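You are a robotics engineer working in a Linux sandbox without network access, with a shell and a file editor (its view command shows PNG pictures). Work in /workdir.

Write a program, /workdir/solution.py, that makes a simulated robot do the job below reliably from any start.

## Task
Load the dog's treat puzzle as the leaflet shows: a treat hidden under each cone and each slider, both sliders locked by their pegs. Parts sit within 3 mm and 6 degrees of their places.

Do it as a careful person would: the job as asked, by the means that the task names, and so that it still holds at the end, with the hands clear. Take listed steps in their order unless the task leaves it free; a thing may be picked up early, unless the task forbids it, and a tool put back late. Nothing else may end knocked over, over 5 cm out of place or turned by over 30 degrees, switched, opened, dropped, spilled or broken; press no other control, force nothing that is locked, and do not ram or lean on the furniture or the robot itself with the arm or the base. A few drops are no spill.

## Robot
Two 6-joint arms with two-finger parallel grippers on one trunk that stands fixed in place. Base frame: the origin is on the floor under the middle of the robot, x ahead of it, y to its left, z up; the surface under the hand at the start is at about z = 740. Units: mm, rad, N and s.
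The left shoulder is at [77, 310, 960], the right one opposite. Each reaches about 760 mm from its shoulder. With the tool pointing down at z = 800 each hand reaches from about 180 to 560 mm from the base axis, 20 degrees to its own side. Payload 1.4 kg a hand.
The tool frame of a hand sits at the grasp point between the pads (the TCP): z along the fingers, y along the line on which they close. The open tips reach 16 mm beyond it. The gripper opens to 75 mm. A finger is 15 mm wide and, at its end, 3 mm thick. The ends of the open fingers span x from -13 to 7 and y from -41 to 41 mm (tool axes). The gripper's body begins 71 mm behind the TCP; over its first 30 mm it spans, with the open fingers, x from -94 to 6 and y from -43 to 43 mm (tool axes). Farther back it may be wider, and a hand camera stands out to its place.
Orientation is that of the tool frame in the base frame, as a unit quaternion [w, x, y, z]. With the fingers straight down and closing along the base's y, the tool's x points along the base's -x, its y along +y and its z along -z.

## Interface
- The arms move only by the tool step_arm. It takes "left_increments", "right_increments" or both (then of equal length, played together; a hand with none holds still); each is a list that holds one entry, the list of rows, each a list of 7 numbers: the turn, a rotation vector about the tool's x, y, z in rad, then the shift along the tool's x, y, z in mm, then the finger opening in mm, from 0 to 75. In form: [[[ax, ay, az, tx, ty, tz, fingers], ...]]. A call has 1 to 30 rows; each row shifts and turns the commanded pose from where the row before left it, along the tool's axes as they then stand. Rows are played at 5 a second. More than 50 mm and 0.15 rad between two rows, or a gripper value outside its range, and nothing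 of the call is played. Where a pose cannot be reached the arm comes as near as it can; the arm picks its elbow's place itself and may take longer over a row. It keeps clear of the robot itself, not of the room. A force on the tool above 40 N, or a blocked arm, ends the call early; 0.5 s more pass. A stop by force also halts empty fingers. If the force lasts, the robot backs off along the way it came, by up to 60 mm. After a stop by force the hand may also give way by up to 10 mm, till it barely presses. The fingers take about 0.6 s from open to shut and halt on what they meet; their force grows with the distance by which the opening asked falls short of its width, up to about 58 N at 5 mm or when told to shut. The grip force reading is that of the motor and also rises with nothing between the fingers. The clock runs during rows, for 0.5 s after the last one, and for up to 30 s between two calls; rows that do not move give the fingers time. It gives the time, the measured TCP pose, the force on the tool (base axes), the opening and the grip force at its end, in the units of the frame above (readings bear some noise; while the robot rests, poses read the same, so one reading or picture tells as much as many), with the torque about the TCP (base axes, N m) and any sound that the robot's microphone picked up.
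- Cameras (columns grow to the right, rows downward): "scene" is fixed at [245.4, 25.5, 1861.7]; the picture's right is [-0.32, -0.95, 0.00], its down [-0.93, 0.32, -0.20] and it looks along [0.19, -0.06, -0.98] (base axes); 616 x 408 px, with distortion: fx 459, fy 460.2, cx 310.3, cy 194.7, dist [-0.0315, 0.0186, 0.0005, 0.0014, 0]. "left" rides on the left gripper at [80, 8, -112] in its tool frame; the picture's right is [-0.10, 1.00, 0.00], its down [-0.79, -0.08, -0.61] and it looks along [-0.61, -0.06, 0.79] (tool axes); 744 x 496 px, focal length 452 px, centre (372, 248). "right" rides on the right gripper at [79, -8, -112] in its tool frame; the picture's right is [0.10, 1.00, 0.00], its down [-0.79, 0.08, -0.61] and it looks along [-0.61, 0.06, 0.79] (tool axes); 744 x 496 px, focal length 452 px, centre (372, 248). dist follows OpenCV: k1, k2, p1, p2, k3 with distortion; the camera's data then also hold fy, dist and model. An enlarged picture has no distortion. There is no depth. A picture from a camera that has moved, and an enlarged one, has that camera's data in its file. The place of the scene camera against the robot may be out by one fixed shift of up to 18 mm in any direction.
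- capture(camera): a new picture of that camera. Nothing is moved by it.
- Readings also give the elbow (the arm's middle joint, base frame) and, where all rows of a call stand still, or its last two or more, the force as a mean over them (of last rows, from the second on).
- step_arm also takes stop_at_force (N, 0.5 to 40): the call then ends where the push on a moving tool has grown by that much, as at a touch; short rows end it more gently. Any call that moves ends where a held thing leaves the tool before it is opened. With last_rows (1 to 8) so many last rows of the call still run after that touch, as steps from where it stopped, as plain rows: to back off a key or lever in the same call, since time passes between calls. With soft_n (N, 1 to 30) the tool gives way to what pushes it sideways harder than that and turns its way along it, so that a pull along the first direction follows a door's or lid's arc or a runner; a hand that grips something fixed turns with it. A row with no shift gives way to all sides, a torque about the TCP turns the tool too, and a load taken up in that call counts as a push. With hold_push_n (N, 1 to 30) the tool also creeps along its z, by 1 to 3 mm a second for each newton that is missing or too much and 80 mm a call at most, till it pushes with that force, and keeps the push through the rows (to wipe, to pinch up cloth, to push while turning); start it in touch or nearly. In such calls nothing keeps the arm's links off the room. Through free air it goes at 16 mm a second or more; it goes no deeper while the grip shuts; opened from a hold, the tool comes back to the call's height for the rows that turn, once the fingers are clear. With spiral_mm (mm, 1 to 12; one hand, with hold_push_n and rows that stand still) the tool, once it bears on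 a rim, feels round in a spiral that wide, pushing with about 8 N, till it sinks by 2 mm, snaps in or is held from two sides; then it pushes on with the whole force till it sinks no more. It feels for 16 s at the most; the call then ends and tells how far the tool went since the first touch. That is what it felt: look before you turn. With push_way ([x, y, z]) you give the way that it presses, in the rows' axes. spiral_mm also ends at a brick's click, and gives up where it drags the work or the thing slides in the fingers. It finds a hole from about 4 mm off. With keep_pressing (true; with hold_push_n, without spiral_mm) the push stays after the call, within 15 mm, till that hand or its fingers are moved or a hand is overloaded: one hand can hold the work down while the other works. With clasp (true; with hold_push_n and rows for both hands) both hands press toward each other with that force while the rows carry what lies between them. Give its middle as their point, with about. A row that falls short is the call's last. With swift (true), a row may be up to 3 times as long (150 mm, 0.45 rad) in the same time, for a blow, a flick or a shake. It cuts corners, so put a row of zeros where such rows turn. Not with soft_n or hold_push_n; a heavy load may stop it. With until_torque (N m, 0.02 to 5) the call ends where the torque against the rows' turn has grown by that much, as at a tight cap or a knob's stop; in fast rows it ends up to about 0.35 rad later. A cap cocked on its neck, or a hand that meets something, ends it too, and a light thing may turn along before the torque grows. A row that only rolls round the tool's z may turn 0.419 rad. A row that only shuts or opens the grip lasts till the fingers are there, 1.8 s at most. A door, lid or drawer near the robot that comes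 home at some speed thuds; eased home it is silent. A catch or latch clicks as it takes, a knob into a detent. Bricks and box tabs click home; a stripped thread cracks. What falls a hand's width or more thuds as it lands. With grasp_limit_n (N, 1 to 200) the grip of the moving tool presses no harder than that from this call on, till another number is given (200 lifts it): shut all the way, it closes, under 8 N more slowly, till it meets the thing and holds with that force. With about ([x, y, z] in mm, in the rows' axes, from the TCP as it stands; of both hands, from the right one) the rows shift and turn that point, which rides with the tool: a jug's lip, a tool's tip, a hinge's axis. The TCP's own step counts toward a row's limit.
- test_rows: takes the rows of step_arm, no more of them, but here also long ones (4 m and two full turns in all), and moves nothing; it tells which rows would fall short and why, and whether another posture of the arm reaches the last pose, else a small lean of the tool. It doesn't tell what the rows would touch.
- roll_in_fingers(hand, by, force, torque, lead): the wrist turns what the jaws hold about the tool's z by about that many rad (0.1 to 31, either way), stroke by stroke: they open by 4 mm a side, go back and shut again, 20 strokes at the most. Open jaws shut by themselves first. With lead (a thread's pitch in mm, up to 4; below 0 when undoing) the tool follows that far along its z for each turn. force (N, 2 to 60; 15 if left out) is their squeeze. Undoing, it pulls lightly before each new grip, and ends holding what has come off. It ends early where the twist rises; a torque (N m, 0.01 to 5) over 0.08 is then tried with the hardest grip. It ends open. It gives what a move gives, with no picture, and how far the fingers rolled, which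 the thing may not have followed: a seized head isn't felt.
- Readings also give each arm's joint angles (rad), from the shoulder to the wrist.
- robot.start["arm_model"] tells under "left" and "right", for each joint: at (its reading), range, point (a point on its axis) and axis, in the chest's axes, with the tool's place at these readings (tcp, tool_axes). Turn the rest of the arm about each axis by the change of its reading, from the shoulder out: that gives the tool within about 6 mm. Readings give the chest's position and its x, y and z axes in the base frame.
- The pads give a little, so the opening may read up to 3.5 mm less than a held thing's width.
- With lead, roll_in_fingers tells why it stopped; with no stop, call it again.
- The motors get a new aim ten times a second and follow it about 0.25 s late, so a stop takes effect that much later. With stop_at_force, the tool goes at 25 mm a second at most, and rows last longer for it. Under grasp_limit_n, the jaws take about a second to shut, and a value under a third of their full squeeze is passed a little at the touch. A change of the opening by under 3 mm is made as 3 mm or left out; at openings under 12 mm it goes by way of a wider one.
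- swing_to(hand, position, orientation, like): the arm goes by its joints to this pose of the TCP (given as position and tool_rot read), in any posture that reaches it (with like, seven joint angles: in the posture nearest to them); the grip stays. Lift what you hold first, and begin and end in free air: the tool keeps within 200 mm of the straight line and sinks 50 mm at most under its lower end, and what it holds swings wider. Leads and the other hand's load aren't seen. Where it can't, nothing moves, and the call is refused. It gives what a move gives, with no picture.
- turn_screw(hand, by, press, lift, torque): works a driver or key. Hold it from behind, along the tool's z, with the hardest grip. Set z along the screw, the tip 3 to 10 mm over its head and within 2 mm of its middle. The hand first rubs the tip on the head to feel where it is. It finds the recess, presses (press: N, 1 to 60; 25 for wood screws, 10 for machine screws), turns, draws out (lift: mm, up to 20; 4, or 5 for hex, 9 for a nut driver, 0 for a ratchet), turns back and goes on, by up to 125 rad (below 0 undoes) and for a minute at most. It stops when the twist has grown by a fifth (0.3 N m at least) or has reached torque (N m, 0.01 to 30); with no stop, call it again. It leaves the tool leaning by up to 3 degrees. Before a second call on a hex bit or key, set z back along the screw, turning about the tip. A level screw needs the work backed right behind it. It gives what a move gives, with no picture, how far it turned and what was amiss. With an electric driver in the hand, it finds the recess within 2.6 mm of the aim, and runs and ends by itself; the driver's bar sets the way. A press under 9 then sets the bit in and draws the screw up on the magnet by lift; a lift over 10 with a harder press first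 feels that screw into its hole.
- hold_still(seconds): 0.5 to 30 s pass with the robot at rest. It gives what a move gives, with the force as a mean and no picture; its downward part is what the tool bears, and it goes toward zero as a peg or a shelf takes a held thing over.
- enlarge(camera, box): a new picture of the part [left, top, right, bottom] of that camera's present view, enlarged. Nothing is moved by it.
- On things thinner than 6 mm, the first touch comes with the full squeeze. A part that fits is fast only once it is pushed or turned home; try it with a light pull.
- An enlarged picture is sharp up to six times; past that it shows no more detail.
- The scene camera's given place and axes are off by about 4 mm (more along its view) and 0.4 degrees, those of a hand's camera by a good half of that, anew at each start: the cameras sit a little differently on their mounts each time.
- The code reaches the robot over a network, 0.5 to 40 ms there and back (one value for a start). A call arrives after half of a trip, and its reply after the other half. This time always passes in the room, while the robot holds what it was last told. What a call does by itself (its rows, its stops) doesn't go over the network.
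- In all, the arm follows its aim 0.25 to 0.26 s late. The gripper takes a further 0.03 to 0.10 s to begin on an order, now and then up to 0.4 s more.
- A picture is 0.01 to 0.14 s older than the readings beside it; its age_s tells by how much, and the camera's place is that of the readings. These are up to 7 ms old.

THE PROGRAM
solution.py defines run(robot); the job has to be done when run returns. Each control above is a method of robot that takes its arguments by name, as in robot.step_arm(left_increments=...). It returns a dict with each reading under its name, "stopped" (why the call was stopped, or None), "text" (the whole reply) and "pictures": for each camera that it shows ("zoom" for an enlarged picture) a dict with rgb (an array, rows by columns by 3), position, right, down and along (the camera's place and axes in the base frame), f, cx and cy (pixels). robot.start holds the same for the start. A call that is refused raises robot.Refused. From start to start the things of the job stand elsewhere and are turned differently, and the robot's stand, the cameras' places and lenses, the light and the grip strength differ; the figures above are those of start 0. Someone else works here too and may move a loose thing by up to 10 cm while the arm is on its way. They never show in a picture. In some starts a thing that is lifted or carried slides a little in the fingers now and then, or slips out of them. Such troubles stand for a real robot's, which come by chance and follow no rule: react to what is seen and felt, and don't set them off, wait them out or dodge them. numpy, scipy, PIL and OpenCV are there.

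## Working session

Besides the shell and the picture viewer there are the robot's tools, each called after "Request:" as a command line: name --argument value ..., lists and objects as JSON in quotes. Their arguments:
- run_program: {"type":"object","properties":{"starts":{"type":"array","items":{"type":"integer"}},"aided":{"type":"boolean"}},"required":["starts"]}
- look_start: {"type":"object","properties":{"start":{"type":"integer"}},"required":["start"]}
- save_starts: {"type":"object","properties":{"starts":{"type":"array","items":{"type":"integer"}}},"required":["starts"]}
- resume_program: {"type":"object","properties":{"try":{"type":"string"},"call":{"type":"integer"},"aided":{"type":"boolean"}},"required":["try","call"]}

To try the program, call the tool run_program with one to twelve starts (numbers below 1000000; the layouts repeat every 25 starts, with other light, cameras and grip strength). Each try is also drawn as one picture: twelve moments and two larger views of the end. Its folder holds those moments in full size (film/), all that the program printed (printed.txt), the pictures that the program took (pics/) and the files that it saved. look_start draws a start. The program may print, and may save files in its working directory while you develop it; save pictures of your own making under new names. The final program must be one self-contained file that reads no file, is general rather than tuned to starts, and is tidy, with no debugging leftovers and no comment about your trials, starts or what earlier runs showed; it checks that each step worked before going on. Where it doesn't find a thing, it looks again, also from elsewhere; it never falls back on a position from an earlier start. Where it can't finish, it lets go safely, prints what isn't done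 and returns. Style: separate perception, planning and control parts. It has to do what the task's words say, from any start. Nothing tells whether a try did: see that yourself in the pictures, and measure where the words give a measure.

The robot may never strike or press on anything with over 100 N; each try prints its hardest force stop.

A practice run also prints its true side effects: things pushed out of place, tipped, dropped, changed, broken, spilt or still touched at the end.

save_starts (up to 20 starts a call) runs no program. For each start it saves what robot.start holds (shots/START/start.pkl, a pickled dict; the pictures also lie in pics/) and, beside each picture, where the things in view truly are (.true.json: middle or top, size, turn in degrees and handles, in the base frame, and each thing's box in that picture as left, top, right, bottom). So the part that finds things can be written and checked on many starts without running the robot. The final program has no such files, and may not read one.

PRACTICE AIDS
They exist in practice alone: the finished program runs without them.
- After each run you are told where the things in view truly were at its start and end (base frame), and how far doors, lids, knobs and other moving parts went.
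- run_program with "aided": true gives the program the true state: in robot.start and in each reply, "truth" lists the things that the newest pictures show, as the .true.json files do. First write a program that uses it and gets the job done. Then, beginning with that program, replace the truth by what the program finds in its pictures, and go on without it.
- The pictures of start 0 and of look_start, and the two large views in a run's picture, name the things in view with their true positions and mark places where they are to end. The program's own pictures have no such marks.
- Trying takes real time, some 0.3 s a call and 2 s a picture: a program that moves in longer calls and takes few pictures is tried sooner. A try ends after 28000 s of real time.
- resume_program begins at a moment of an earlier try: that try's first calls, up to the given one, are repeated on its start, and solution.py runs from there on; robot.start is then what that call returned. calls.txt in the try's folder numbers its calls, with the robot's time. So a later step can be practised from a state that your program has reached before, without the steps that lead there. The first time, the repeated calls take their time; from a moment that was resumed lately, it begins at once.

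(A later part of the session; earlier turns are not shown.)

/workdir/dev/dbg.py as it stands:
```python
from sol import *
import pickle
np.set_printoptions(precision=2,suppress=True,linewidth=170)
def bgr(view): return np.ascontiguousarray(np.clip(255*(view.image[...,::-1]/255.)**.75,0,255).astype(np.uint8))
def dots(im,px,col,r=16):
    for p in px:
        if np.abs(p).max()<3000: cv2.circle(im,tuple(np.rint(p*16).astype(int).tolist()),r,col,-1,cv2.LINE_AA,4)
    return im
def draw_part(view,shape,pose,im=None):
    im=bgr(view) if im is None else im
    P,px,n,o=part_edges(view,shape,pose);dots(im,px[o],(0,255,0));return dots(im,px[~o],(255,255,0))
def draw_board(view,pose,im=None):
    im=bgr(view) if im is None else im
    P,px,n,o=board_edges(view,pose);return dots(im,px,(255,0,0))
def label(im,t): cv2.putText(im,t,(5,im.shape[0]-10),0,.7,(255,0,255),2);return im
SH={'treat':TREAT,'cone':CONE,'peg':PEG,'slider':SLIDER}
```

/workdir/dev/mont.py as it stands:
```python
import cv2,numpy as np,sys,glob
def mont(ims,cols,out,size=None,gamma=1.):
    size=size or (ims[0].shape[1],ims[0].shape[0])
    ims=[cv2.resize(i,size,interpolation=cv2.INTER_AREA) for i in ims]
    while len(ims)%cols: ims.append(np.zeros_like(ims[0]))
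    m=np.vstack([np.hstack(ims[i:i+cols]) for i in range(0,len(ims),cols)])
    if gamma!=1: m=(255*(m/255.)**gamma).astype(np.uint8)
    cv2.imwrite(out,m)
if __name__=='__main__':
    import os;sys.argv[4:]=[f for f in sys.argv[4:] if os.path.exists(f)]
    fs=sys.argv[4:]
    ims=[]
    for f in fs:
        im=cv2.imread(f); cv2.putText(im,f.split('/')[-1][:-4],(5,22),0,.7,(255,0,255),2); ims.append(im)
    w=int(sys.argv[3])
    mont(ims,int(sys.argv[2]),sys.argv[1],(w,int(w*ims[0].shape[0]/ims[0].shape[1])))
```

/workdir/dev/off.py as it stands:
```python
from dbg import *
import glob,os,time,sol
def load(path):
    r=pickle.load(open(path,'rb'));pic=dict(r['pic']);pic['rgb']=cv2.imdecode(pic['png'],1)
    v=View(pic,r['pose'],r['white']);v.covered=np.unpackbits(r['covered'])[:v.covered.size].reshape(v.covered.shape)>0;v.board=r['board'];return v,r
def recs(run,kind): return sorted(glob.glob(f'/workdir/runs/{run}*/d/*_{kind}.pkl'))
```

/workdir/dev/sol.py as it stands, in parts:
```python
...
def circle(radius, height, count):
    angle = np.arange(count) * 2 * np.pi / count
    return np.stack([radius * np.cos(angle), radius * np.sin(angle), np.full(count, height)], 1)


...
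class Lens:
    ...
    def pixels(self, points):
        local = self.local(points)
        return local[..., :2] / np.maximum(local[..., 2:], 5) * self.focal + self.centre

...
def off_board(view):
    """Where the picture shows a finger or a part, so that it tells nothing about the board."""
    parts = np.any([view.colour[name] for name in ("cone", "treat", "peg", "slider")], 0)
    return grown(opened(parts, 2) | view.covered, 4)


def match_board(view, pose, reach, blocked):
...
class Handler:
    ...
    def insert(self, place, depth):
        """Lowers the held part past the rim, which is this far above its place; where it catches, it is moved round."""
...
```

```bash
cd /workdir/dev; head -c 300 ../solution.py; python3 forces.py 065; python3 ins.py slider 064 065 | tail -8; for s in ../runs/065_start*; do echo $s $(grep -c STIR $s/log.txt) stirs, $(grep -c STROKING $s/log.txt) strokings, $(grep -c LOOK_AROUND $s/log.txt) looks; grep SURVEY $s/log.txt | tail -1 | sed 's/.*placed//' ; done
```

```text
import sys
sys.path.insert(0,'/workdir/dev')
from trc import *
def run(robot):
    sol.run(Proxy(robot))
065_start72 maxF 5 motor-leaflet (83, 311) []
065_start73 maxF 10 motor-leaflet (122, 294) []
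065_start87 maxF 7 motor-leaflet (168, 278) []
065_start88 maxF 6 motor-leaflet (124, 492) []
065_start89 maxF 6 motor-leaflet (115, 320) []
065_start90 maxF 9 motor-leaflet (175, 494) []
065_start91 maxF 5 motor-leaflet (157, 119) []
065_start92 maxF 6 motor-leaflet (148, 332) []
065_start93 maxF 5 motor-leaflet (126, 339) []
065_start95 maxF 7 motor-leaflet (188, 245) []
065_start96 maxF 5 motor-leaflet (118, 358) []
065_start97 maxF 5 motor-leaflet (92, 298) []
0 20 30 [('SEAT', 27), ('STIR SEAT', 3)]
20 45 12 [('SEAT', 10), ('STIR SEAT', 2)]
45 70 7 [('SEAT', 6), ('STIR SEAT X:has shifted', 1)]
70 91 0 []
065_start90 [343] 49 tilt 33 ['STIR', 'SEAT', 'X:has shifted'] 9
../runs/065_start72 1 stirs, 1 strokings, 0 looks
 t[1.3 0.7] t[ 1.8 -0.4] t[0.4 0.9] t[1.7 0.6] t[0.6 2. ] s[-0.6 -0.8] s[ 0.5 -0.6] p[-0.1 -0.8] p[ 0.3 -0.7] c[-0.1 -1. ] c[-0.8  0.3] c[ 0.1 -0.7]
../runs/065_start73 1 stirs, 0 strokings, 0 looks
 t[0.7 1. ] t[ 0.3 -0.1] t[-0.9 -0.2] t[0.1 0.5] t[-0.  -0.1] s[-0.8  0.7] s[ 0.4 -0.7] p[-0.3  0.3] p[-0.4  0.1] c[-0.3 -0.7] c[ 0.1 -0.4] c[0.5 0.4]
../runs/065_start87 0 stirs, 1 strokings, 0 looks
 t[0.3 0.1] t[ 1.8 -0.3] t[0.4 0.2] t[ 0.1 -0.8] t[-0.4 -0.9] s[ 0.5 -0.6] s[-0.4  0.1] p[ 0.7 -0.3] p[-0.   0.4] c[ 0.9 -0.1] c[-0.6 -0.4] c[1.  0.9]
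../runs/065_start88 1 stirs, 2 strokings, 0 looks
 t[-1.1  1.2] t[-0.3  0.4] t[-1.4 -0.9] t[-0.6 -0.4] t[0.  0.3] s[0.1 0. ] s[-0.5  0.4] p[ 0.1 -0.6] p[0.6 0.2] c[ 0.7 -0.3] c[-0.3  0.6] c[-0.2  0.4]
../runs/065_start89 0 stirs, 2 strokings, 0 looks
 t[-0.5 -1.7] t[-0.2  0.3] t[0.5 0.4] t[-0.1 -0.2] t[0.7 1.2] s[0.1 0.1] s[0.7 0.2] p[-0.  0.] p[ 0.1 -0.5] c[-0.7  0.4] c[-0.5 -0.4] c[ 0.2 -0.3]
../runs/065_start90 1 stirs, 1 strokings, 0 looks
 t[1.4 1.3] t[-0.7 -1.5] t[-1.3 -0.6] t[ 0.4 -0.1] t[ 0.4 -0.3] s[ 0.6 -0.6] s[ 0.6 -0.7] p[-0.3 -0.3] p[-0.8 -0.3] c[-0.6  0.4] c[ 0.2 -0.1] c[ 0.2 -0.4]
../runs/065_start91 1 stirs, 0 strokings, 0 looks
 t[-0.4 -0.6] t[ 0.2 -0.5] t[ 0.5 -0.5] t[-0.1  0.2] t[-0.8 -0.4] s[-0.5 -0.6] s[-0.6  0. ] p[ 0.1 -0.1] p[0.2 0.4] c[-0.7 -0.5] c[-0.4 -0.8] c[0.4 0.6]
../runs/065_start92 0 stirs, 1 strokings, 0 looks
 t[0.6 0.8] t[-0.7 -0.5] t[0.4 0.2] t[-0.2 -1.2] t[-0.1  2.1] s[0.8 0.1] s[0.1 0.2] p[-0.3 -0.3] p[-0.5  0.5] c[-0.9  0.7] c[0.  0.7] c[ 0.2 -0.7]
../runs/065_start93 0 stirs, 1 strokings, 0 looks
 t[-1.1  0.1] t[-1.   0.8] t[ 0.5 -0.7] t[0.8 0.2] t[1.  0.1] s[ 0.5 -0.2] s[0.1 0.1] p[ 0.6 -0.3] p[-0.1 -0.1] c[-0.9  0.3] c[-0.  -0.6] c[-0.4 -0.5]
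../runs/065_start95 1 stirs, 0 strokings, 0 looks
 t[-0.1  1.2] t[-0.9  0.6] t[-1.8 -0.9] t[-0.4  0.5] t[ 0.2 -0.9] s[-0.6 -0.4] s[0.1 0.3] p[-0.3  0.6] p[-0.8  0.1] c[-0.4  0.8] c[0.2 0.8] c[-0.8  0.5]
../runs/065_start96 1 stirs, 0 strokings, 0 looks
 t[ 0.1 -0.5] t[ 0.2 -0.9] t[-0.2  0.7] t[ 0.6 -0.7] t[0.6 0.4] s[-0.  -0.6] s[ 0.5 -0.3] p[ 1.  -0.4] p[ 0.4 -0.2] c[-0.6 -0.1] c[1.2 0.2] c[0.5 0.4]
../runs/065_start97 1 stirs, 0 strokings, 0 looks
 t[-0.5 -1.2] t[ 0.5 -0.2] t[1.1 1.7] t[ 0.8 -0.9] t[-0.4 -0.9] s[-0.5  0.7] s[0.2 0.5] p[-0.4 -0.1] p[0.3 0.4] c[-0.1  0.5] c[0.7 1.5] c[-0.8  1.5]
```

Request:
run_program --starts '[1000,1001,1002,1003,1004,1005,1006,1007,1008,1009,1010,1011]'

```text
start 1000: the program ran to its end; ended at 857 s after 632 calls; force stops 0; side effects: none; picture: runs/066_start1000/film.png
truly, at the start (base frame, mm): puzzle board middle [509.0, -101.0, 756.0], turned -173.0 degrees; round dog treat middle [400.0, 80.0, 746.0], turned 7.0 degrees; round dog treat middle [316.0, 102.0, 746.0], turned 156.0 degrees; round dog treat middle [504.0, 226.0, 746.0], turned 102.0 degrees; round dog treat middle [436.0, -370.0, 746.0], turned 73.0 degrees; round dog treat middle [370.0, -400.0, 746.0], turned 121.0 degrees; puzzle cone middle [495.0, 86.0, 764.0], turned 66.0 degrees; puzzle cone middle [522.0, 163.0, 764.0], turned -75.0 degrees; puzzle cone middle [530.0, -473.0, 764.0], turned 51.0 degrees; puzzle slider middle [630.0, 67.0, 756.0], turned -99.0 degrees; locking peg middle [594.0, 189.0, 765.0], turned -15.0 degrees; puzzle slider middle [694.0, -287.0, 756.0], turned -8.0 degrees; locking peg middle [569.0, -272.0, 765.0], turned -97.0 degrees
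truly, at the end (base frame, mm): puzzle board middle [509.0, -101.0, 756.0], turned -173.0 degrees; puzzle cone middle [597.0, -39.0, 786.0], turned 63.0 degrees; puzzle cone middle [408.0, -63.0, 786.0], turned -148.0 degrees; puzzle cone middle [502.0, -52.0, 786.0], turned 58.0 degrees; puzzle slider middle [467.0, -157.0, 778.0], turned -173.0 degrees; locking peg middle [426.0, -163.0, 773.0], turned 2.0 degrees; puzzle slider middle [562.0, -146.0, 778.0], turned 7.0 degrees; locking peg middle [604.0, -140.0, 773.0], turned -60.0 degrees
The puzzle is loaded.

start 1001: the program ran to its end; ended at 884 s after 619 calls; force stops 0; side effects: none; picture: runs/066_start1001/film.png
truly, at the start (base frame, mm): puzzle board middle [450.0, -116.0, 756.0], turned -17.0 degrees; round dog treat middle [422.0, 118.0, 746.0], turned -89.0 degrees; round dog treat middle [307.0, 76.0, 746.0], turned -29.0 degrees; round dog treat middle [365.0, 141.0, 746.0], turned 57.0 degrees; round dog treat middle [472.0, -309.0, 746.0], turned 81.0 degrees; round dog treat middle [383.0, -357.0, 746.0], turned -41.0 degrees; puzzle cone middle [506.0, 87.0, 764.0], turned -71.0 degrees; puzzle cone middle [499.0, 301.0, 764.0], turned 8.0 degrees; puzzle cone middle [593.0, -464.0, 764.0], turned -143.0 degrees; puzzle slider middle [588.0, 137.0, 756.0], turned -147.0 degrees; locking peg middle [560.0, 218.0, 765.0], turned -100.0 degrees; puzzle slider middle [707.0, -344.0, 756.0], turned -98.0 degrees; locking peg middle [670.0, -271.0, 765.0], turned -29.0 degrees
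truly, at the end (base frame, mm): puzzle board middle [450.0, -116.0, 756.0], turned -17.0 degrees; round dog treat middle [437.0, -166.0, 754.0], turned -46.0 degrees; round dog treat middle [526.0, -190.0, 754.0], turned -164.0 degrees; puzzle cone middle [436.0, -164.0, 786.0], turned -158.0 degrees; puzzle cone middle [345.0, -137.0, 786.0], turned -48.0 degrees; puzzle cone middle [526.0, -192.0, 786.0], turned -169.0 degrees; puzzle slider middle [419.0, -55.0, 778.0], turned 163.0 degrees; locking peg middle [379.0, -42.0, 773.0], turned -106.0 degrees; puzzle slider middle [511.0, -82.0, 778.0], turned 162.0 degrees; locking peg middle [550.0, -94.0, 773.0], turned 54.0 degrees
Looking again: the treat is not where it should be.
The puzzle is loaded.

start 1002: the program ran to its end; ended at 972 s after 682 calls; force stops 0; side effects: none; picture: runs/066_start1002/film.png
truly, at the start (base frame, mm): puzzle board middle [425.0, -155.0, 756.0], turned -1.0 degrees; round dog treat middle [342.0, -10.0, 746.0], turned -68.0 degrees; round dog treat middle [384.0, 99.0, 746.0], turned 17.0 degrees; round dog treat middle [465.0, 214.0, 746.0], turned -79.0 degrees; round dog treat middle [286.0, -310.0, 746.0], turned -41.0 degrees; round dog treat middle [496.0, -354.0, 746.0], turned -54.0 degrees; puzzle cone middle [485.0, 19.0, 764.0], turned 107.0 degrees; puzzle cone middle [641.0, 115.0, 764.0], turned 65.0 degrees; puzzle cone middle [460.0, -495.0, 764.0], turned 33.0 degrees; puzzle slider middle [718.0, 44.0, 756.0], turned 4.0 degrees; locking peg middle [727.0, 179.0, 765.0], turned -6.0 degrees; puzzle slider middle [646.0, -369.0, 756.0], turned -48.0 degrees; locking peg middle [552.0, -317.0, 765.0], turned -88.0 degrees
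truly, at the end (base frame, mm): puzzle board middle [425.0, -155.0, 756.0], turned -1.0 degrees; puzzle cone middle [519.0, -208.0, 786.0], turned 106.0 degrees; puzzle cone middle [329.0, -202.0, 786.0], turned 3.0 degrees; puzzle cone middle [424.0, -206.0, 786.0], turned 31.0 degrees; puzzle slider middle [379.0, -104.0, 778.0], turned 178.0 degrees; locking peg middle [517.0, -107.0, 773.0], turned -56.0 degrees; puzzle slider middle [474.0, -106.0, 778.0], turned -2.0 degrees; locking peg middle [337.0, -102.0, 773.0], turned -89.0 degrees
The puzzle is loaded.

start 1003: the program ran to its end; ended at 914 s after 677 calls; force stops 0; side effects: none; picture: runs/066_start1003/film.png
truly, at the start (base frame, mm): puzzle board middle [483.0, -124.0, 756.0], turned -4.0 degrees; round dog treat middle [369.0, 65.0, 746.0], turned 120.0 degrees; round dog treat middle [374.0, 185.0, 746.0], turned -31.0 degrees; round dog treat middle [491.0, 253.0, 746.0], turned 26.0 degrees; round dog treat middle [464.0, -269.0, 746.0], turned -84.0 degrees; round dog treat middle [471.0, -451.0, 746.0], turned 40.0 degrees; puzzle cone middle [536.0, 105.0, 764.0], turned -41.0 degrees; puzzle cone middle [591.0, 253.0, 764.0], turned -149.0 degrees; puzzle cone middle [448.0, -331.0, 764.0], turned -84.0 degrees; puzzle slider middle [639.0, 85.0, 756.0], turned 3.0 degrees; locking peg middle [555.0, 326.0, 765.0], turned 126.0 degrees; puzzle slider middle [678.0, -317.0, 756.0], turned 148.0 degrees; locking peg middle [698.0, -222.0, 765.0], turned -170.0 degrees
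truly, at the end (base frame, mm): puzzle board middle [483.0, -124.0, 756.0], turned -4.0 degrees; puzzle cone middle [575.0, -181.0, 786.0], turned -5.0 degrees; puzzle cone middle [385.0, -168.0, 786.0], turned 108.0 degrees; puzzle cone middle [479.0, -175.0, 786.0], turned -65.0 degrees; puzzle slider middle [439.0, -72.0, 778.0], turned -4.0 degrees; locking peg middle [396.0, -69.0, 773.0], turned 132.0 degrees; puzzle slider middle [534.0, -77.0, 778.0], turned 177.0 degrees; locking peg middle [575.0, -80.0, 773.0], turned -113.0 degrees
Looking again: the board is not where it should be.
Looking again: the board is not where it should be.
Looking again: the left arm's move ended early (stopped in row 16 (left hand): the held thing left the tool; the commanded pose is now the measured one).
The puzzle is loaded.

start 1004: the program ran to its end; ended at 998 s after 685 calls; force stops 0; side effects: none; picture: runs/066_start1004/film.png
truly, at the start (base frame, mm): puzzle board middle [500.0, -183.0, 756.0], turned 175.0 degrees; round dog treat middle [332.0, -33.0, 746.0], turned 88.0 degrees; round dog treat middle [368.0, 47.0, 746.0], turned 174.0 degrees; round dog treat middle [402.0, 227.0, 746.0], turned 110.0 degrees; round dog treat middle [492.0, -354.0, 746.0], turned -71.0 degrees; round dog treat middle [369.0, -443.0, 746.0], turned 9.0 degrees; puzzle cone middle [495.0, 6.0, 764.0], turned -89.0 degrees; puzzle cone middle [615.0, 169.0, 764.0], turned -97.0 degrees; puzzle cone middle [552.0, -574.0, 764.0], turned -116.0 degrees; puzzle slider middle [668.0, 46.0, 756.0], turned 144.0 degrees; locking peg middle [565.0, 100.0, 765.0], turned 9.0 degrees; puzzle slider middle [692.0, -447.0, 756.0], turned -180.0 degrees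; locking peg middle [559.0, -391.0, 765.0], turned -18.0 degrees
truly, at the end (base frame, mm): puzzle board middle [500.0, -183.0, 756.0], turned 175.0 degrees; puzzle cone middle [504.0, -134.0, 786.0], turned -154.0 degrees; puzzle cone middle [410.0, -124.0, 786.0], turned -152.0 degrees; puzzle cone middle [599.0, -141.0, 786.0], turned -62.0 degrees; puzzle slider middle [448.0, -230.0, 778.0], turned -5.0 degrees; locking peg middle [406.0, -226.0, 773.0], turned -175.0 degrees; puzzle slider middle [545.0, -237.0, 778.0], turned 174.0 degrees; locking peg middle [586.0, -241.0, 773.0], turned 17.0 degrees
The puzzle is loaded.

start 1005: the program ran to its end; ended at 966 s after 664 calls; force stops 0; side effects: none; picture: runs/066_start1005/film.png
truly, at the start (base frame, mm): puzzle board middle [419.0, -113.0, 756.0], turned -176.0 degrees; round dog treat middle [347.0, 39.0, 746.0], turned 175.0 degrees; round dog treat middle [431.0, 172.0, 746.0], turned -67.0 degrees; round dog treat middle [477.0, 260.0, 746.0], turned 112.0 degrees; round dog treat middle [352.0, -269.0, 746.0], turned -36.0 degrees; round dog treat middle [470.0, -485.0, 746.0], turned 19.0 degrees; puzzle cone middle [499.0, 123.0, 764.0], turned 133.0 degrees; puzzle cone middle [597.0, 276.0, 764.0], turned -53.0 degrees; puzzle cone middle [634.0, -461.0, 764.0], turned 125.0 degrees; puzzle slider middle [607.0, 109.0, 756.0], turned 84.0 degrees; locking peg middle [706.0, 203.0, 765.0], turned -96.0 degrees; puzzle slider middle [434.0, -274.0, 756.0], turned -16.0 degrees; locking peg middle [594.0, -303.0, 765.0], turned -28.0 degrees
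truly, at the end (base frame, mm): puzzle board middle [419.0, -113.0, 756.0], turned -176.0 degrees; round dog treat middle [511.0, -56.0, 754.0], turned 12.0 degrees; puzzle cone middle [322.0, -70.0, 786.0], turned 17.0 degrees; puzzle cone middle [416.0, -63.0, 786.0], turned -139.0 degrees; puzzle cone middle [510.0, -56.0, 786.0], turned 118.0 degrees; puzzle slider middle [375.0, -166.0, 778.0], turned 4.0 degrees; locking peg middle [333.0, -169.0, 773.0], turned -112.0 degrees; puzzle slider middle [470.0, -160.0, 778.0], turned 3.0 degrees; locking peg middle [513.0, -157.0, 773.0], turned 15.0 degrees
The puzzle is loaded.

start 1006: the program ran to its end; ended at 905 s after 620 calls; force stops 0; side effects: none; picture: runs/066_start1006/film.png
truly, at the start (base frame, mm): puzzle board middle [434.0, -164.0, 756.0], turned 155.0 degrees; round dog treat middle [311.0, 63.0, 746.0], turned -94.0 degrees; round dog treat middle [200.0, 61.0, 746.0], turned 158.0 degrees; round dog treat middle [363.0, 208.0, 746.0], turned -177.0 degrees; round dog treat middle [426.0, -365.0, 746.0], turned -74.0 degrees; round dog treat middle [484.0, -492.0, 746.0], turned 159.0 degrees; puzzle cone middle [466.0, 64.0, 764.0], turned 102.0 degrees; puzzle cone middle [459.0, 175.0, 764.0], turned 106.0 degrees; puzzle cone middle [600.0, -481.0, 764.0], turned 129.0 degrees; puzzle slider middle [612.0, 57.0, 756.0], turned -55.0 degrees; locking peg middle [609.0, 220.0, 765.0], turned 76.0 degrees; puzzle slider middle [604.0, -381.0, 756.0], turned 73.0 degrees; locking peg middle [502.0, -371.0, 765.0], turned -171.0 degrees; flower block middle [365.0, 815.0, 749.0], turned -90.0 degrees
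truly, at the end (base frame, mm): puzzle board middle [434.0, -164.0, 756.0], turned 155.0 degrees; round dog treat middle [455.0, -120.0, 754.0], turned -169.0 degrees; round dog treat middle [541.0, -158.0, 754.0], turned 163.0 degrees; puzzle cone middle [455.0, -118.0, 786.0], turned 17.0 degrees; puzzle cone middle [368.0, -78.0, 786.0], turned 52.0 degrees; puzzle cone middle [540.0, -158.0, 786.0], turned 104.0 degrees; puzzle slider middle [369.0, -190.0, 778.0], turned 155.0 degrees; locking peg middle [331.0, -171.0, 773.0], turned 51.0 degrees; puzzle slider middle [456.0, -230.0, 778.0], turned -24.0 degrees; locking peg middle [494.0, -247.0, 773.0], turned -155.0 degrees
The puzzle is loaded.

start 1007: the program ran to its end; ended at 918 s after 654 calls; force stops 0; side effects: none; picture: runs/066_start1007/film.png
truly, at the start (base frame, mm): puzzle board middle [482.0, -205.0, 756.0], turned 169.0 degrees; round dog treat middle [419.0, 22.0, 746.0], turned -39.0 degrees; round dog treat middle [349.0, 51.0, 746.0], turned -110.0 degrees; round dog treat middle [437.0, 208.0, 746.0], turned -31.0 degrees; round dog treat middle [387.0, -422.0, 746.0], turned -109.0 degrees; round dog treat middle [525.0, -476.0, 746.0], turned -103.0 degrees; puzzle cone middle [492.0, -28.0, 764.0], turned -65.0 degrees; puzzle cone middle [583.0, 126.0, 764.0], turned 171.0 degrees; puzzle cone middle [671.0, -555.0, 764.0], turned 73.0 degrees; puzzle slider middle [620.0, -20.0, 756.0], turned 7.0 degrees; locking peg middle [654.0, 124.0, 765.0], turned -2.0 degrees; puzzle slider middle [611.0, -463.0, 756.0], turned -136.0 degrees; locking peg middle [557.0, -375.0, 765.0], turned -89.0 degrees; flower block middle [365.0, 765.0, 749.0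], turned -90.0 degrees
truly, at the end (base frame, mm): puzzle board middle [482.0, -205.0, 756.0], turned 169.0 degrees; round dog treat middle [492.0, -157.0, 754.0], turned -152.0 degrees; puzzle cone middle [584.0, -175.0, 786.0], turned -56.0 degrees; puzzle cone middle [399.0, -138.0, 786.0], turned 119.0 degrees; puzzle cone middle [491.0, -156.0, 786.0], turned 103.0 degrees; puzzle slider middle [519.0, -264.0, 778.0], turned -11.0 degrees; locking peg middle [384.0, -238.0, 773.0], turned -33.0 degrees; puzzle slider middle [425.0, -245.0, 778.0], turned 170.0 degrees; locking peg middle [560.0, -272.0, 773.0], turned -50.0 degrees
The puzzle is loaded.

start 1008: the program ran to its end; ended at 948 s after 711 calls; force stops 0; side effects: none; picture: runs/066_start1008/film.png
truly, at the start (base frame, mm): puzzle board middle [535.0, -9.0, 756.0], turned -94.0 degrees; round dog treat middle [308.0, 106.0, 746.0], turned 133.0 degrees; round dog treat middle [292.0, 202.0, 746.0], turned 90.0 degrees; round dog treat middle [364.0, 341.0, 746.0], turned -22.0 degrees; round dog treat middle [422.0, -211.0, 746.0], turned 154.0 degrees; round dog treat middle [338.0, -261.0, 746.0], turned -49.0 degrees; puzzle cone middle [377.0, 228.0, 764.0], turned 18.0 degrees; puzzle cone middle [550.0, 293.0, 764.0], turned -60.0 degrees; puzzle cone middle [453.0, -353.0, 764.0], turned -99.0 degrees; puzzle slider middle [697.0, 221.0, 756.0], turned 107.0 degrees; locking peg middle [651.0, 307.0, 765.0], turned -162.0 degrees; puzzle slider middle [612.0, -245.0, 756.0], turned 50.0 degrees; locking peg middle [526.0, -289.0, 765.0], turned -132.0 degrees
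truly, at the end (base frame, mm): puzzle board middle [535.0, -9.0, 756.0], turned -94.0 degrees; puzzle cone middle [491.0, 90.0, 786.0], turned -57.0 degrees; puzzle cone middle [485.0, -5.0, 786.0], turned -105.0 degrees; puzzle cone middle [479.0, -101.0, 786.0], turned -103.0 degrees; puzzle slider middle [589.0, 35.0, 778.0], turned 86.0 degrees; locking peg middle [592.0, 78.0, 773.0], turned -166.0 degrees; puzzle slider middle [581.0, -60.0, 778.0], turned 88.0 degrees; locking peg middle [578.0, -103.0, 773.0], turned -87.0 degrees
The puzzle is loaded.

start 1009: the program ran to its end; ended at 800 s after 602 calls; force stops 0; side effects: none; picture: runs/066_start1009/film.png
truly, at the start (base frame, mm): puzzle board middle [496.0, -104.0, 756.0], turned 6.0 degrees; round dog treat middle [491.0, 74.0, 746.0], turned 129.0 degrees; round dog treat middle [443.0, 142.0, 746.0], turned -142.0 degrees; round dog treat middle [290.0, 175.0, 746.0], turned -98.0 degrees; round dog treat middle [365.0, -258.0, 746.0], turned -113.0 degrees; round dog treat middle [430.0, -305.0, 746.0], turned 157.0 degrees; puzzle cone middle [530.0, 177.0, 764.0], turned -71.0 degrees; puzzle cone middle [507.0, 279.0, 764.0], turned -155.0 degrees; puzzle cone middle [574.0, -428.0, 764.0], turned 15.0 degrees; puzzle slider middle [614.0, 75.0, 756.0], turned -149.0 degrees; locking peg middle [604.0, 253.0, 765.0], turned -2.0 degrees; puzzle slider middle [557.0, -313.0, 756.0], turned 86.0 degrees; locking peg middle [495.0, -257.0, 765.0], turned 31.0 degrees
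truly, at the end (base frame, mm): puzzle board middle [496.0, -104.0, 756.0], turned 6.0 degrees; puzzle cone middle [407.0, -163.0, 786.0], turned -132.0 degrees; puzzle cone middle [501.0, -154.0, 786.0], turned 130.0 degrees; puzzle cone middle [596.0, -143.0, 786.0], turned 29.0 degrees; puzzle slider middle [443.0, -59.0, 778.0], turned -174.0 degrees; locking peg middle [401.0, -63.0, 773.0], turned 24.0 degrees; puzzle slider middle [538.0, -48.0, 778.0], turned -174.0 degrees; locking peg middle [580.0, -45.0, 773.0], turned 57.0 degrees
Looking again: the cone has shifted in the fingers.
The puzzle is loaded.

start 1010: the program ran to its end; ended at 886 s after 625 calls; force stops 0; side effects: none; picture: runs/066_start1010/film.png
truly, at the start (base frame, mm): puzzle board middle [619.0, -71.0, 756.0], turned -91.0 degrees; round dog treat middle [432.0, 181.0, 746.0], turned -31.0 degrees; round dog treat middle [596.0, 315.0, 746.0], turned -59.0 degrees; round dog treat middle [488.0, 220.0, 746.0], turned 74.0 degrees; round dog treat middle [364.0, -207.0, 746.0], turned -64.0 degrees; round dog treat middle [336.0, -288.0, 746.0], turned -171.0 degrees; puzzle cone middle [461.0, 76.0, 764.0], turned 52.0 degrees; puzzle cone middle [552.0, 220.0, 764.0], turned -75.0 degrees; puzzle cone middle [633.0, -306.0, 764.0], turned -9.0 degrees; puzzle slider middle [565.0, 141.0, 756.0], turned 0.0 degrees; locking peg middle [739.0, 220.0, 765.0], turned 104.0 degrees; puzzle slider middle [730.0, -334.0, 756.0], turned -94.0 degrees; locking peg middle [506.0, -321.0, 765.0], turned -73.0 degrees
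truly, at the end (base frame, mm): puzzle board middle [619.0, -71.0, 756.0], turned -91.0 degrees; round dog treat middle [570.0, -69.0, 754.0], turned 14.0 degrees; puzzle cone middle [567.0, -164.0, 786.0], turned 51.0 degrees; puzzle cone middle [571.0, 25.0, 786.0], turned -26.0 degrees; puzzle cone middle [570.0, -70.0, 786.0], turned 19.0 degrees; puzzle slider middle [671.0, -24.0, 778.0], turned -91.0 degrees; locking peg middle [671.0, 18.0, 773.0], turned 73.0 degrees; puzzle slider middle [669.0, -119.0, 778.0], turned -91.0 degrees; locking peg middle [668.0, -161.0, 773.0], turned -125.0 degrees
Looking again: the left arm does not reach there.
The puzzle is loaded.

start 1011: the program ran to its end; ended at 772 s after 553 calls; force stops 0; side effects: none; picture: runs/066_start1011/film.png
truly, at the start (base frame, mm): puzzle board middle [468.0, -167.0, 756.0], turned 180.0 degrees; round dog treat middle [347.0, 42.0, 746.0], turned 41.0 degrees; round dog treat middle [392.0, 127.0, 746.0], turned -79.0 degrees; round dog treat middle [325.0, 139.0, 746.0], turned 168.0 degrees; round dog treat middle [246.0, -204.0, 746.0], turned -145.0 degrees; round dog treat middle [372.0, -310.0, 746.0], turned -96.0 degrees; puzzle cone middle [476.0, 43.0, 764.0], turned -63.0 degrees; puzzle cone middle [499.0, 198.0, 764.0], turned 157.0 degrees; puzzle cone middle [440.0, -594.0, 764.0], turned -146.0 degrees; puzzle slider middle [560.0, 62.0, 756.0], turned 31.0 degrees; locking peg middle [650.0, 116.0, 765.0], turned -116.0 degrees; puzzle slider middle [640.0, -323.0, 756.0], turned -157.0 degrees; locking peg middle [538.0, -314.0, 765.0], turned -69.0 degrees
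truly, at the end (base frame, mm): puzzle board middle [468.0, -167.0, 756.0], turned 180.0 degrees; round dog treat middle [565.0, -118.0, 754.0], turned -109.0 degrees; puzzle cone middle [563.0, -117.0, 786.0], turned -64.0 degrees; puzzle cone middle [373.0, -118.0, 786.0], turned 106.0 degrees; puzzle cone middle [468.0, -116.0, 786.0], turned -97.0 degrees; puzzle slider middle [420.0, -217.0, 778.0], turned 0.0 degrees; locking peg middle [378.0, -217.0, 773.0], turned -140.0 degrees; puzzle slider middle [515.0, -218.0, 778.0], turned 180.0 degrees; locking peg middle [557.0, -218.0, 773.0], turned 20.0 degrees
The puzzle is loaded.
```

```bash
cd /workdir/dev; python3 forces.py 066; for s in ../runs/066_start*; do echo ${s##*t} $(grep SURVEY $s/log.txt | tail -1 | sed 's/.*placed//') ; done; for s in 1003 1010; do echo == $s; grep -n -B7 -A3 "SETBACK" ../runs/066_start$s/log.txt | cut -c1-190 | head -40; done
```

```text
066_start1000 maxF 9 motor-leaflet (154, 417) []
066_start1001 maxF 7 motor-leaflet (88, 432) []
066_start1002 maxF 5 motor-leaflet (119, 384) []
066_start1003 maxF 6 motor-leaflet (164, 322) []
066_start1004 maxF 7 motor-leaflet (135, 345) []
066_start1005 maxF 9 motor-leaflet (60, 482) []
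066_start1006 maxF 5 motor-leaflet (151, 423) []
066_start1007 maxF 7 motor-leaflet (143, 304) []
066_start1008 maxF 6 motor-leaflet (73, 461) []
066_start1009 maxF 5 motor-leaflet (144, 254) []
066_start1010 maxF 7 motor-leaflet (123, 293) []
066_start1011 maxF 5 motor-leaflet (126, 255) []
1000 t[-0.6 1.2] t[-0.2 -0.2] t[-1.7 0. ] t[0. 1.3] t[-0.8 -0.3] s[0.7 0.6] s[0.1 0. ] p[0.1 0.5] p[0.6 0.1] c[1.1 0.3] c[ 0.2 -0.5] c[ 0.1 -1. ]
1001 t[ 1.2 -1.6] t[-0.9 1.4] t[-1.3 -0.2] t[-0.2 -1.7] t[-0.3 -0.3] s[ 0.5 -0.4] s[0.3 0.2] p[0.5 0.1] p[-0.7 0.2] c[0. 0.1] c[-0.6 -0.6] c[ 0.1 -0.4]
1002 t[1.6 1.5] t[0.7 1.1] t[ 0.2 -0.5] t[-0.4 -0.5] t[-0.1 0.3] s[-0.4 0. ] s[ 0.5 -0. ] p[0.4 0.6] p[ 0.1 -0.1] c[ 0.3 -0.8] c[ 0.3 -0.8] c[0.1 0.6]
1003 t[ 1.7 -0.5] t[0.4 0.3] t[0.4 0.2] t[ 0.5 -1. ] t[-0.2 0.3] s[-0. 0.2] s[ 0.5 -0.9] p[-0.2 0.1] p[-0.7 0.3] c[-0.2 -0.2] c[0.2 0.4] c[0.6 0.1]
1004 t[-1.4 0.6] t[-0.8 -1.5] t[-0.8 0.2] t[ 0.4 -1.3] t[-0.6 -0.1] s[-1.4 -0.5] s[-0.5 0.9] p[-0.2 0. ] p[0.1 0.5] c[0.4 1. ] c[ 0.2 -0.6] c[ 0.1 -0.9]
1005 t[0.5 0.7] t[-0.4 -0.1] t[ 0.7 -0.8] t[-0.3 -0.9] t[-0.4 1.2] s[0.4 0.1] s[-0.7 -0.4] p[-0.4 -0.5] p[-0.3 0.4] c[-0.5 0.3] c[-0.6 -0.4] c[ 0.4 -0.4]
1006 t[ 0.3 -1.9] t[ 0.7 -1.5] t[-0.9 1.7] t[-0.4 0.5] t[-0.3 -0. ] s[0.5 0.4] s[-0.3 0.7] p[ 0.4 -0.3] p[0.8 0.5] c[ 0.8 -0.7] c[-0.3 -0.5] c[0.9 0.4]
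1007 t[-0.8 -0.8] t[-0.4 0.5] t[0.8 1.5] t[0.2 0.4] t[0.5 0.4] s[-0.3 -0.5] s[0.6 0.2] p[0.9 0.1] p[-0.5 -0. ] c[0.4 0.2] c[-0.5 -0.2] c[0.8 0.3]
1008 t[0.6 0.1] t[0.3 0.8] t[ 1.1 -0.1] t[ 0.5 -0.3] t[0.6 0.2] s[-0. 0.] s[0.5 0.8] p[ 0.6 -0.4] p[-0.2 0.5] c[-0.9 -0.4] c[0.3 1. ] c[-0.8 -0.3]
1009 t[0.8 1.3] t[0.1 0.7] t[-0.2 -0.4] t[-0.9 -0.5] t[ 0.3 -0.3] s[-0.6 0.7] s[ 0.4 -0.1] p[0.2 0.5] p[-0.4 -0.7] c[0.5 0.2] c[0.8 0.1] c[-0.3 -1.2]
1010 t[-1.2 1.8] t[-0.1 0.4] t[-0.6 -0.1] t[ 0.3 -0.4] t[-0.6 -0.2] s[-0.4 0.2] s[0.5 0.8] p[-0.6 0.7] p[0.5 0.2] c[-0.6 -0.4] c[ 0.3 -0.5] c[0.4 0.4]
1011 t[ 0.1 -0.6] t[-1.7 -1.2] t[ 0.7 -0.7] t[0.1 0. ] t[-2. 0.3] s[0.7 0. ] s[-0.6 0.1] p[0.7 0. ] p[-0.8 0.3] c[-0.5 -0.8] c[-0.7 0.8] c[-0.6 -0.3]
== 1003
445-[389]  refind board 200/351 [-0.03  0.05  0.18 -0.14  0.97  1.1 ]
446-[390]  fit slider 177/214 [-0.44 -0.03  0.33  0.05 -0.18  0.03] at [356.79 -52.05 822.07]
447-[390]   held [14.95 -0.28 27.72] ax [-0.64  0.01 -0.77] on board [-133.55   49.39   80.87] axis [-0.04  0.14] yaw -0.0
448-[390] ALIGN
449-[391]   step l n=12 t=537  F=[-0.3  0.8  0.1] w=21.1 g=17.1 lag [-0.43  0.25 -0.49] q [-56.  30. 113.  -2. -15. -15.]
450-[392]  fit board 151/396 [-0.08 -0.02 -0.03 -0.64  0.23 -0.27]
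451-[392]  refind board 152/399 [-0.1   0.04  0.14 -0.86  1.2   0.84]
452:[392] SETBACK the board is not where it should be
453-[393]   step l n=8 t=539  F=[-0.1  0.  -0.9] w=21.1 g=17.4 lag [ 0.12  0.18 -1.74] q [-56.  26. 111.   4. -15. -15.]
454-[394]   step l n=21 t=544  F=[-0.6  0.3  0.6] w=21.1 g=16.8 lag [-0.15 -0.04 -0.11] q [ 23.  20. 118.  37.  39.  87.]
455-[398] SURVEY board [ 486.98 -110.87] -3.8 [('p', 561, 339), ('p', 704, -212), ('c', 597, 266), ('c', 542, 117), ('c', 453, -317)] placed t[ 1.7 -0.5] t[0.3 0.3] t[0.4 0.2] t[ 0.5 -1. ] t
--
458-[400]  refind board 235/360 [-0.11  0.06  0.16 -0.38  0.98  0.48]
459-[401]  fit slider 171/215 [-0.22  0.09 -0.07 -0.15  0.02  0.07] at [355.43 -51.59 825.63]
460-[401]   held [15.01 -0.35 27.58] ax [-0.64  0.01 -0.77] on board [-134.71   49.58   85.13] axis [0.34 0.27] yaw -0.6
461-[401] ALIGN
462-[402]   step l n=13 t=555  F=[0.  0.  0.7] w=21.1 g=17.5 lag [-0.22  0.22  0.28] q [-56.  30. 113.  -2. -15. -15.]
463-[403]  fit board 196/395 [ 0.03 -0.14 -0.02 -1.19 -0.49  0.66]
464-[403]  refind board 196/395 [-0.08 -0.08  0.11 -1.59  0.41  1.13]
465:[403] SETBACK the board is not where it should be
466-[404]   step l n=8 t=557  F=[ 0.2 -0.2 -0.5] w=21.1 g=17.3 lag [ 0.52 -0.73 -1.54] q [-56.  26. 110.   4. -15. -15.]
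467-[405]   TEXT stopped in row 16 (left hand): the held thing left the tool; the commanded pose is now the measured one
468:[405] SETBACK the left arm's move ended early (stopped in row 16 (left hand): the held thing left the tool; the commanded pose is now the measured one)
469-[406]   step l n=22 t=566  F=[ 0.  -0.8  1.4] w=0.6 g=0.1 lag [ 0.    0.31 -0.71] q [ 75. -11. 117.  63.  -0.  -0.]
470-[414]  seated scene slider 148/162 score 143 cov 0.97 [47.9  50.26 22.  ] -0.1
471-[414]  seated scene treat 159/170 score 155 cov 1.00 [-47.47  48.96   8.31] -0.0
== 1010
226-[215]   held [10.74  0.16 17.14] ax [-0.77 -0.   -0.64] on board [-387.61  -33.35   22.84] axis [0.7  0.08] yaw 91.3
227-[215] PLACE
228-[217]   step l n=7 t=316  F=[-3.1  1.6 -0.1] w=26.2 g=4.7 lag [ 0.15 -0.31 -0.33] q [-30.  69.  39.  18.  -5.  -2.]
229-[218]  refind board 206/224 [ 0.25 -0.32  0.04  2.93  0.07  0.47]
230-[219]  fit treat 34/146 [-0.26 -0.88  0.01 -0.6   0.28 -1.29] at [655.11 -15.05 823.37]
231-[219]   held [14.05  0.12 20.39] ax [-0.71  0.   -0.71] on board [-47.75  48.15  79.09] axis [-1.98 -4.41] yaw 70.1
232-[219] ALIGN
233:[219] SETBACK the left arm does not reach there
234-[221]   step l n=6 t=325  F=[-2.4 -1.9 -0.2] w=26.2 g=4.3 lag [ 0.74 -1.06 -0.23] q [ 24.  27. 112.  19.  49.  70.]
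235-[225] SURVEY board [604.26 -61.77] -91.4 [('s', 714, -326), ('s', 552, 150), ('p', 489, -311), ('p', 727, 230), ('c', 617, -297), ('c', 447, 86), ('c', 540, 231)] placed t[-1.2  1.8] t[-
236-[225] SET_DOWN
```

```bash
cd /workdir/dev; ls ../runs/066_start1003/d | awk -F_ '$1>=388 && $1<=404' | tr '\n' ' '; ls ../runs/066_start1010/d | awk -F_ '$1>=212 && $1<=230' | tr '\n' ' '; python3 mont.py /tmp/m.png 2 700 ../runs/066_start1003/d/0389_board.jpg ../runs/066_start1003/d/0392_board.jpg ../runs/066_start1010/d/0219_treat.jpg ../runs/066_start1010/d/0215_treat.jpg; sed -n 220,250p ../runs/066_start1010/log.txt | cut -c1-170
```

```text
0389_board.jpg 0389_refind.pkl 0390_part.pkl 0390_slider.jpg 0392_board.jpg 0392_board.pkl 0392_refind.pkl 0398_scene.jpg 0398_scene.pkl 0400_board.jpg 0400_refind.pkl 0401_part.pkl 0401_slider.jpg 0403_board.jpg 0403_board.pkl 0403_refind.pkl 0213_part.pkl 0213_treat.jpg 0214_search.jpg 0214_search.pkl 0215_part.pkl 0215_treat.jpg 0218_board.jpg 0218_refind.pkl 0219_part.pkl 0219_treat.jpg 0225_scene.jpg 0225_scene.pkl 0227_part.pkl 0227_treat.jpg [210]  fit treat 135/174 [ 0.06  0.03  0.    0.1  -0.03 -0.08] at [580.95 328.1  739.78]
[211]   step l n=3 t=301 {'grasp_limit_n': 3} F=[-1.   0.3  0. ] w=26.2 g=4.2 lag [ 0.14 -1.22 -0.24] q [  3.  44. 112. -30.   3.   6.]
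[212]   step l n=7 t=302  F=[ 0.5  0.1 -1.1] w=26.2 g=4.5 lag [-0.11 -0.6  -2.14] q [  2.  40. 111. -26.   3.   6.]
[213]  fit treat 98/146 [ 0.02 -0.12 -0.05 -0.02  0.16  0.19] at [580.73 326.56 762.84]
[214]  SEARCH treat 107/146 [-0.02 -0.12 -0.02 -0.01  0.13  0.19]
[215]  fit treat 100/146 [ 0.03 -0.   -0.02 -0.03  0.02  0.  ] at [580.71 326.55 762.84]
[215]   held [10.74  0.16 17.14] ax [-0.77 -0.   -0.64] on board [-387.61  -33.35   22.84] axis [0.7  0.08] yaw 91.3
[215] PLACE
[217]   step l n=7 t=316  F=[-3.1  1.6 -0.1] w=26.2 g=4.7 lag [ 0.15 -0.31 -0.33] q [-30.  69.  39.  18.  -5.  -2.]
[218]  refind board 206/224 [ 0.25 -0.32  0.04  2.93  0.07  0.47]
[219]  fit treat 34/146 [-0.26 -0.88  0.01 -0.6   0.28 -1.29] at [655.11 -15.05 823.37]
[219]   held [14.05  0.12 20.39] ax [-0.71  0.   -0.71] on board [-47.75  48.15  79.09] axis [-1.98 -4.41] yaw 70.1
[219] ALIGN
[219] SETBACK the left arm does not reach there
[221]   step l n=6 t=325  F=[-2.4 -1.9 -0.2] w=26.2 g=4.3 lag [ 0.74 -1.06 -0.23] q [ 24.  27. 112.  19.  49.  70.]
[225] SURVEY board [604.26 -61.77] -91.4 [('s', 714, -326), ('s', 552, 150), ('p', 489, -311), ('p', 727, 230), ('c', 617, -297), ('c', 447, 86), ('c', 540, 231)] placed 
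[225] SET_DOWN
[226]   step l n=29 t=334  F=[0.2 0.5 0.1] w=26.2 g=4.4 lag [-2.53  2.27 -0.54] q [-60.  39. 107. -11.  22.  26.]
[227]  fit treat 117/155 [-0.07  0.03  0.12 -0.04 -0.23 -0.07] at [ 267.53 -147.84  764.4 ]
[227]   held [13.94  0.09 20.6 ] ax [-0.71  0.   -0.71] on board [  94.54 -334.45   24.4 ] axis [ 0.08 -0.15] yaw 1.3
[228]   step l n=12 t=337  F=[-0.9  1.   2.1] w=26.2 g=4.3 lag [-0.27 -0.33  0.55] q [-60.  43. 107. -15.  22.  26.]
[228] RELEASE
[229]   step l n=3 t=338  F=[-0.1  1.1  0.6] w=31.5 g=0.0 lag [-0.27 -0.33  0.65] q [-60.  43. 107. -15.  22.  26.]
[230]   step l n=8 t=341  F=[ 0.  -0.1 -1.1] w=31.5 g=0.2 lag [-0.71 -1.58 -0.84] q [-60.  39. 106. -10.  22.  26.]
[231]   step l n=8 t=343  F=[ 0.  -0.3 -1.5] w=31.5 g=0.0 lag [-0.22 -0.87 -2.03] q [-60.  35. 104.  -4.  22.  26.]
[233]   step l n=5 t=351  F=[ 1.5  0.1 -1.1] w=31.5 g=0.1 lag [-0.19 -2.19  0.49] q [ 45. -12. 118.  63.   0.  -0.]
[241]  seated scene treat 148/164 score 149 cov 0.99 [48.27 49.59  8.3 ] 0.0
[241]  seated scene treat 156/176 score 160 cov 1.00 [-96.19 -48.18   8.3 ] -0.0
[241]  seated scene treat 170/176 score 169 cov 1.00 [ -0.15 -49.59   8.3 ] -0.0
[241]  seated scene treat 170/176 score 168 cov 1.00 [ 94.38 -50.11   8.3 ] -0.0
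[241] SURVEY board [604.27 -61.76] -91.4 [('t', 267, -148), ('s', 714, -326), ('s', 552, 150), ('p', 489, -311), ('p', 727, 230), ('c', 617, -297), ('c', 447, 86), ('c', 
```

View /tmp/m.png

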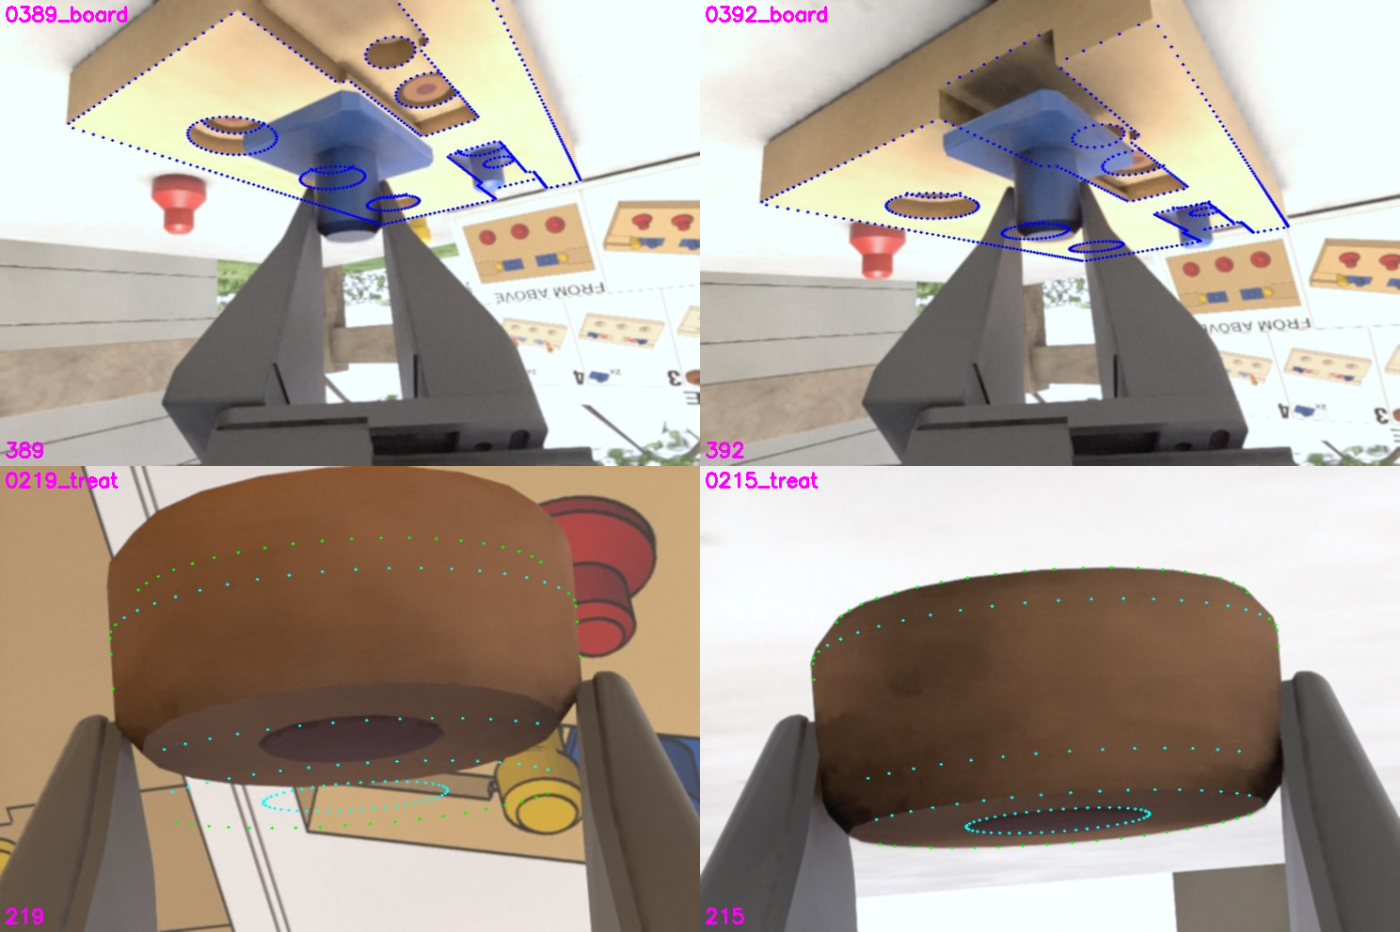

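```bash
cd /workdir/dev; cat > /tmp/t3.py <<'EOF'
import sys; sys.path.insert(0,'/workdir/dev')
from off import *
v,r=load('/workdir/runs/066_start1003/d/0392_board.pkl')
rgb=cv2.imdecode(r['pic']['png'],1)
print(r['white'])
for x,y in [(120,190),(200,180),(300,240),(560,220),(520,150),(330,250),(60,280),(150,140),(600,100)]:
    b=(rgb[y-1:y+2,x-1:x+2].reshape(-1,3).mean(0)+3)*r['white'].mean()/r['white'];l=np.log(b)
    print((x,y),rgb[y,x],'hue',np.degrees(np.arctan2(l[1]-l[2],l[0]-l[1])).round(),'sat',v.saturation[y,x].round(2),[k for k in v.colour if v.colour[k][y,x]])
from sol import match_board,off_board
pts,n,off,w=match_board(v,r['fit'],2,off_board(v))
im=rgb[...,::-1].copy()
for p,ww in zip(v.pixels(pts),w): cv2.circle(im,tuple(int(a) for a in p),2,(0,200,0) if ww else (0,0,255),-1)
m=(v.colour['wood']*255).astype(np.uint8);m=np.dstack([m,m,m]);m[v.colour['peg']]=(0,255,255)
cv2.imwrite('/tmp/m.png',np.hstack([im,m])[:330])
EOF
python3 /tmp/t3.py
```

```text
[1.06 1.   0.94]
(120, 190) [255 242 176] hue 86.0 sat 0.28 ['wood']
(200, 180) [255 223 152] hue 78.0 sat 0.32 ['wood']
(300, 240) [252 247 175] hue 100.0 sat 0.28 ['wood']
(560, 220) [253 247 178] hue 100.0 sat 0.27 ['wood']
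(520, 150) [255 241 169] hue 90.0 sat 0.3 ['wood']
(330, 250) [93 79 73] hue 4.0 sat 0.1 []
(60, 280) [255 236 218] hue 70.0 sat 0.02 []
(150, 140) [156 114  75] hue 58.0 sat 0.43 ['wood']
(600, 100) [253 244 223] hue 142.0 sat 0.04 []
```

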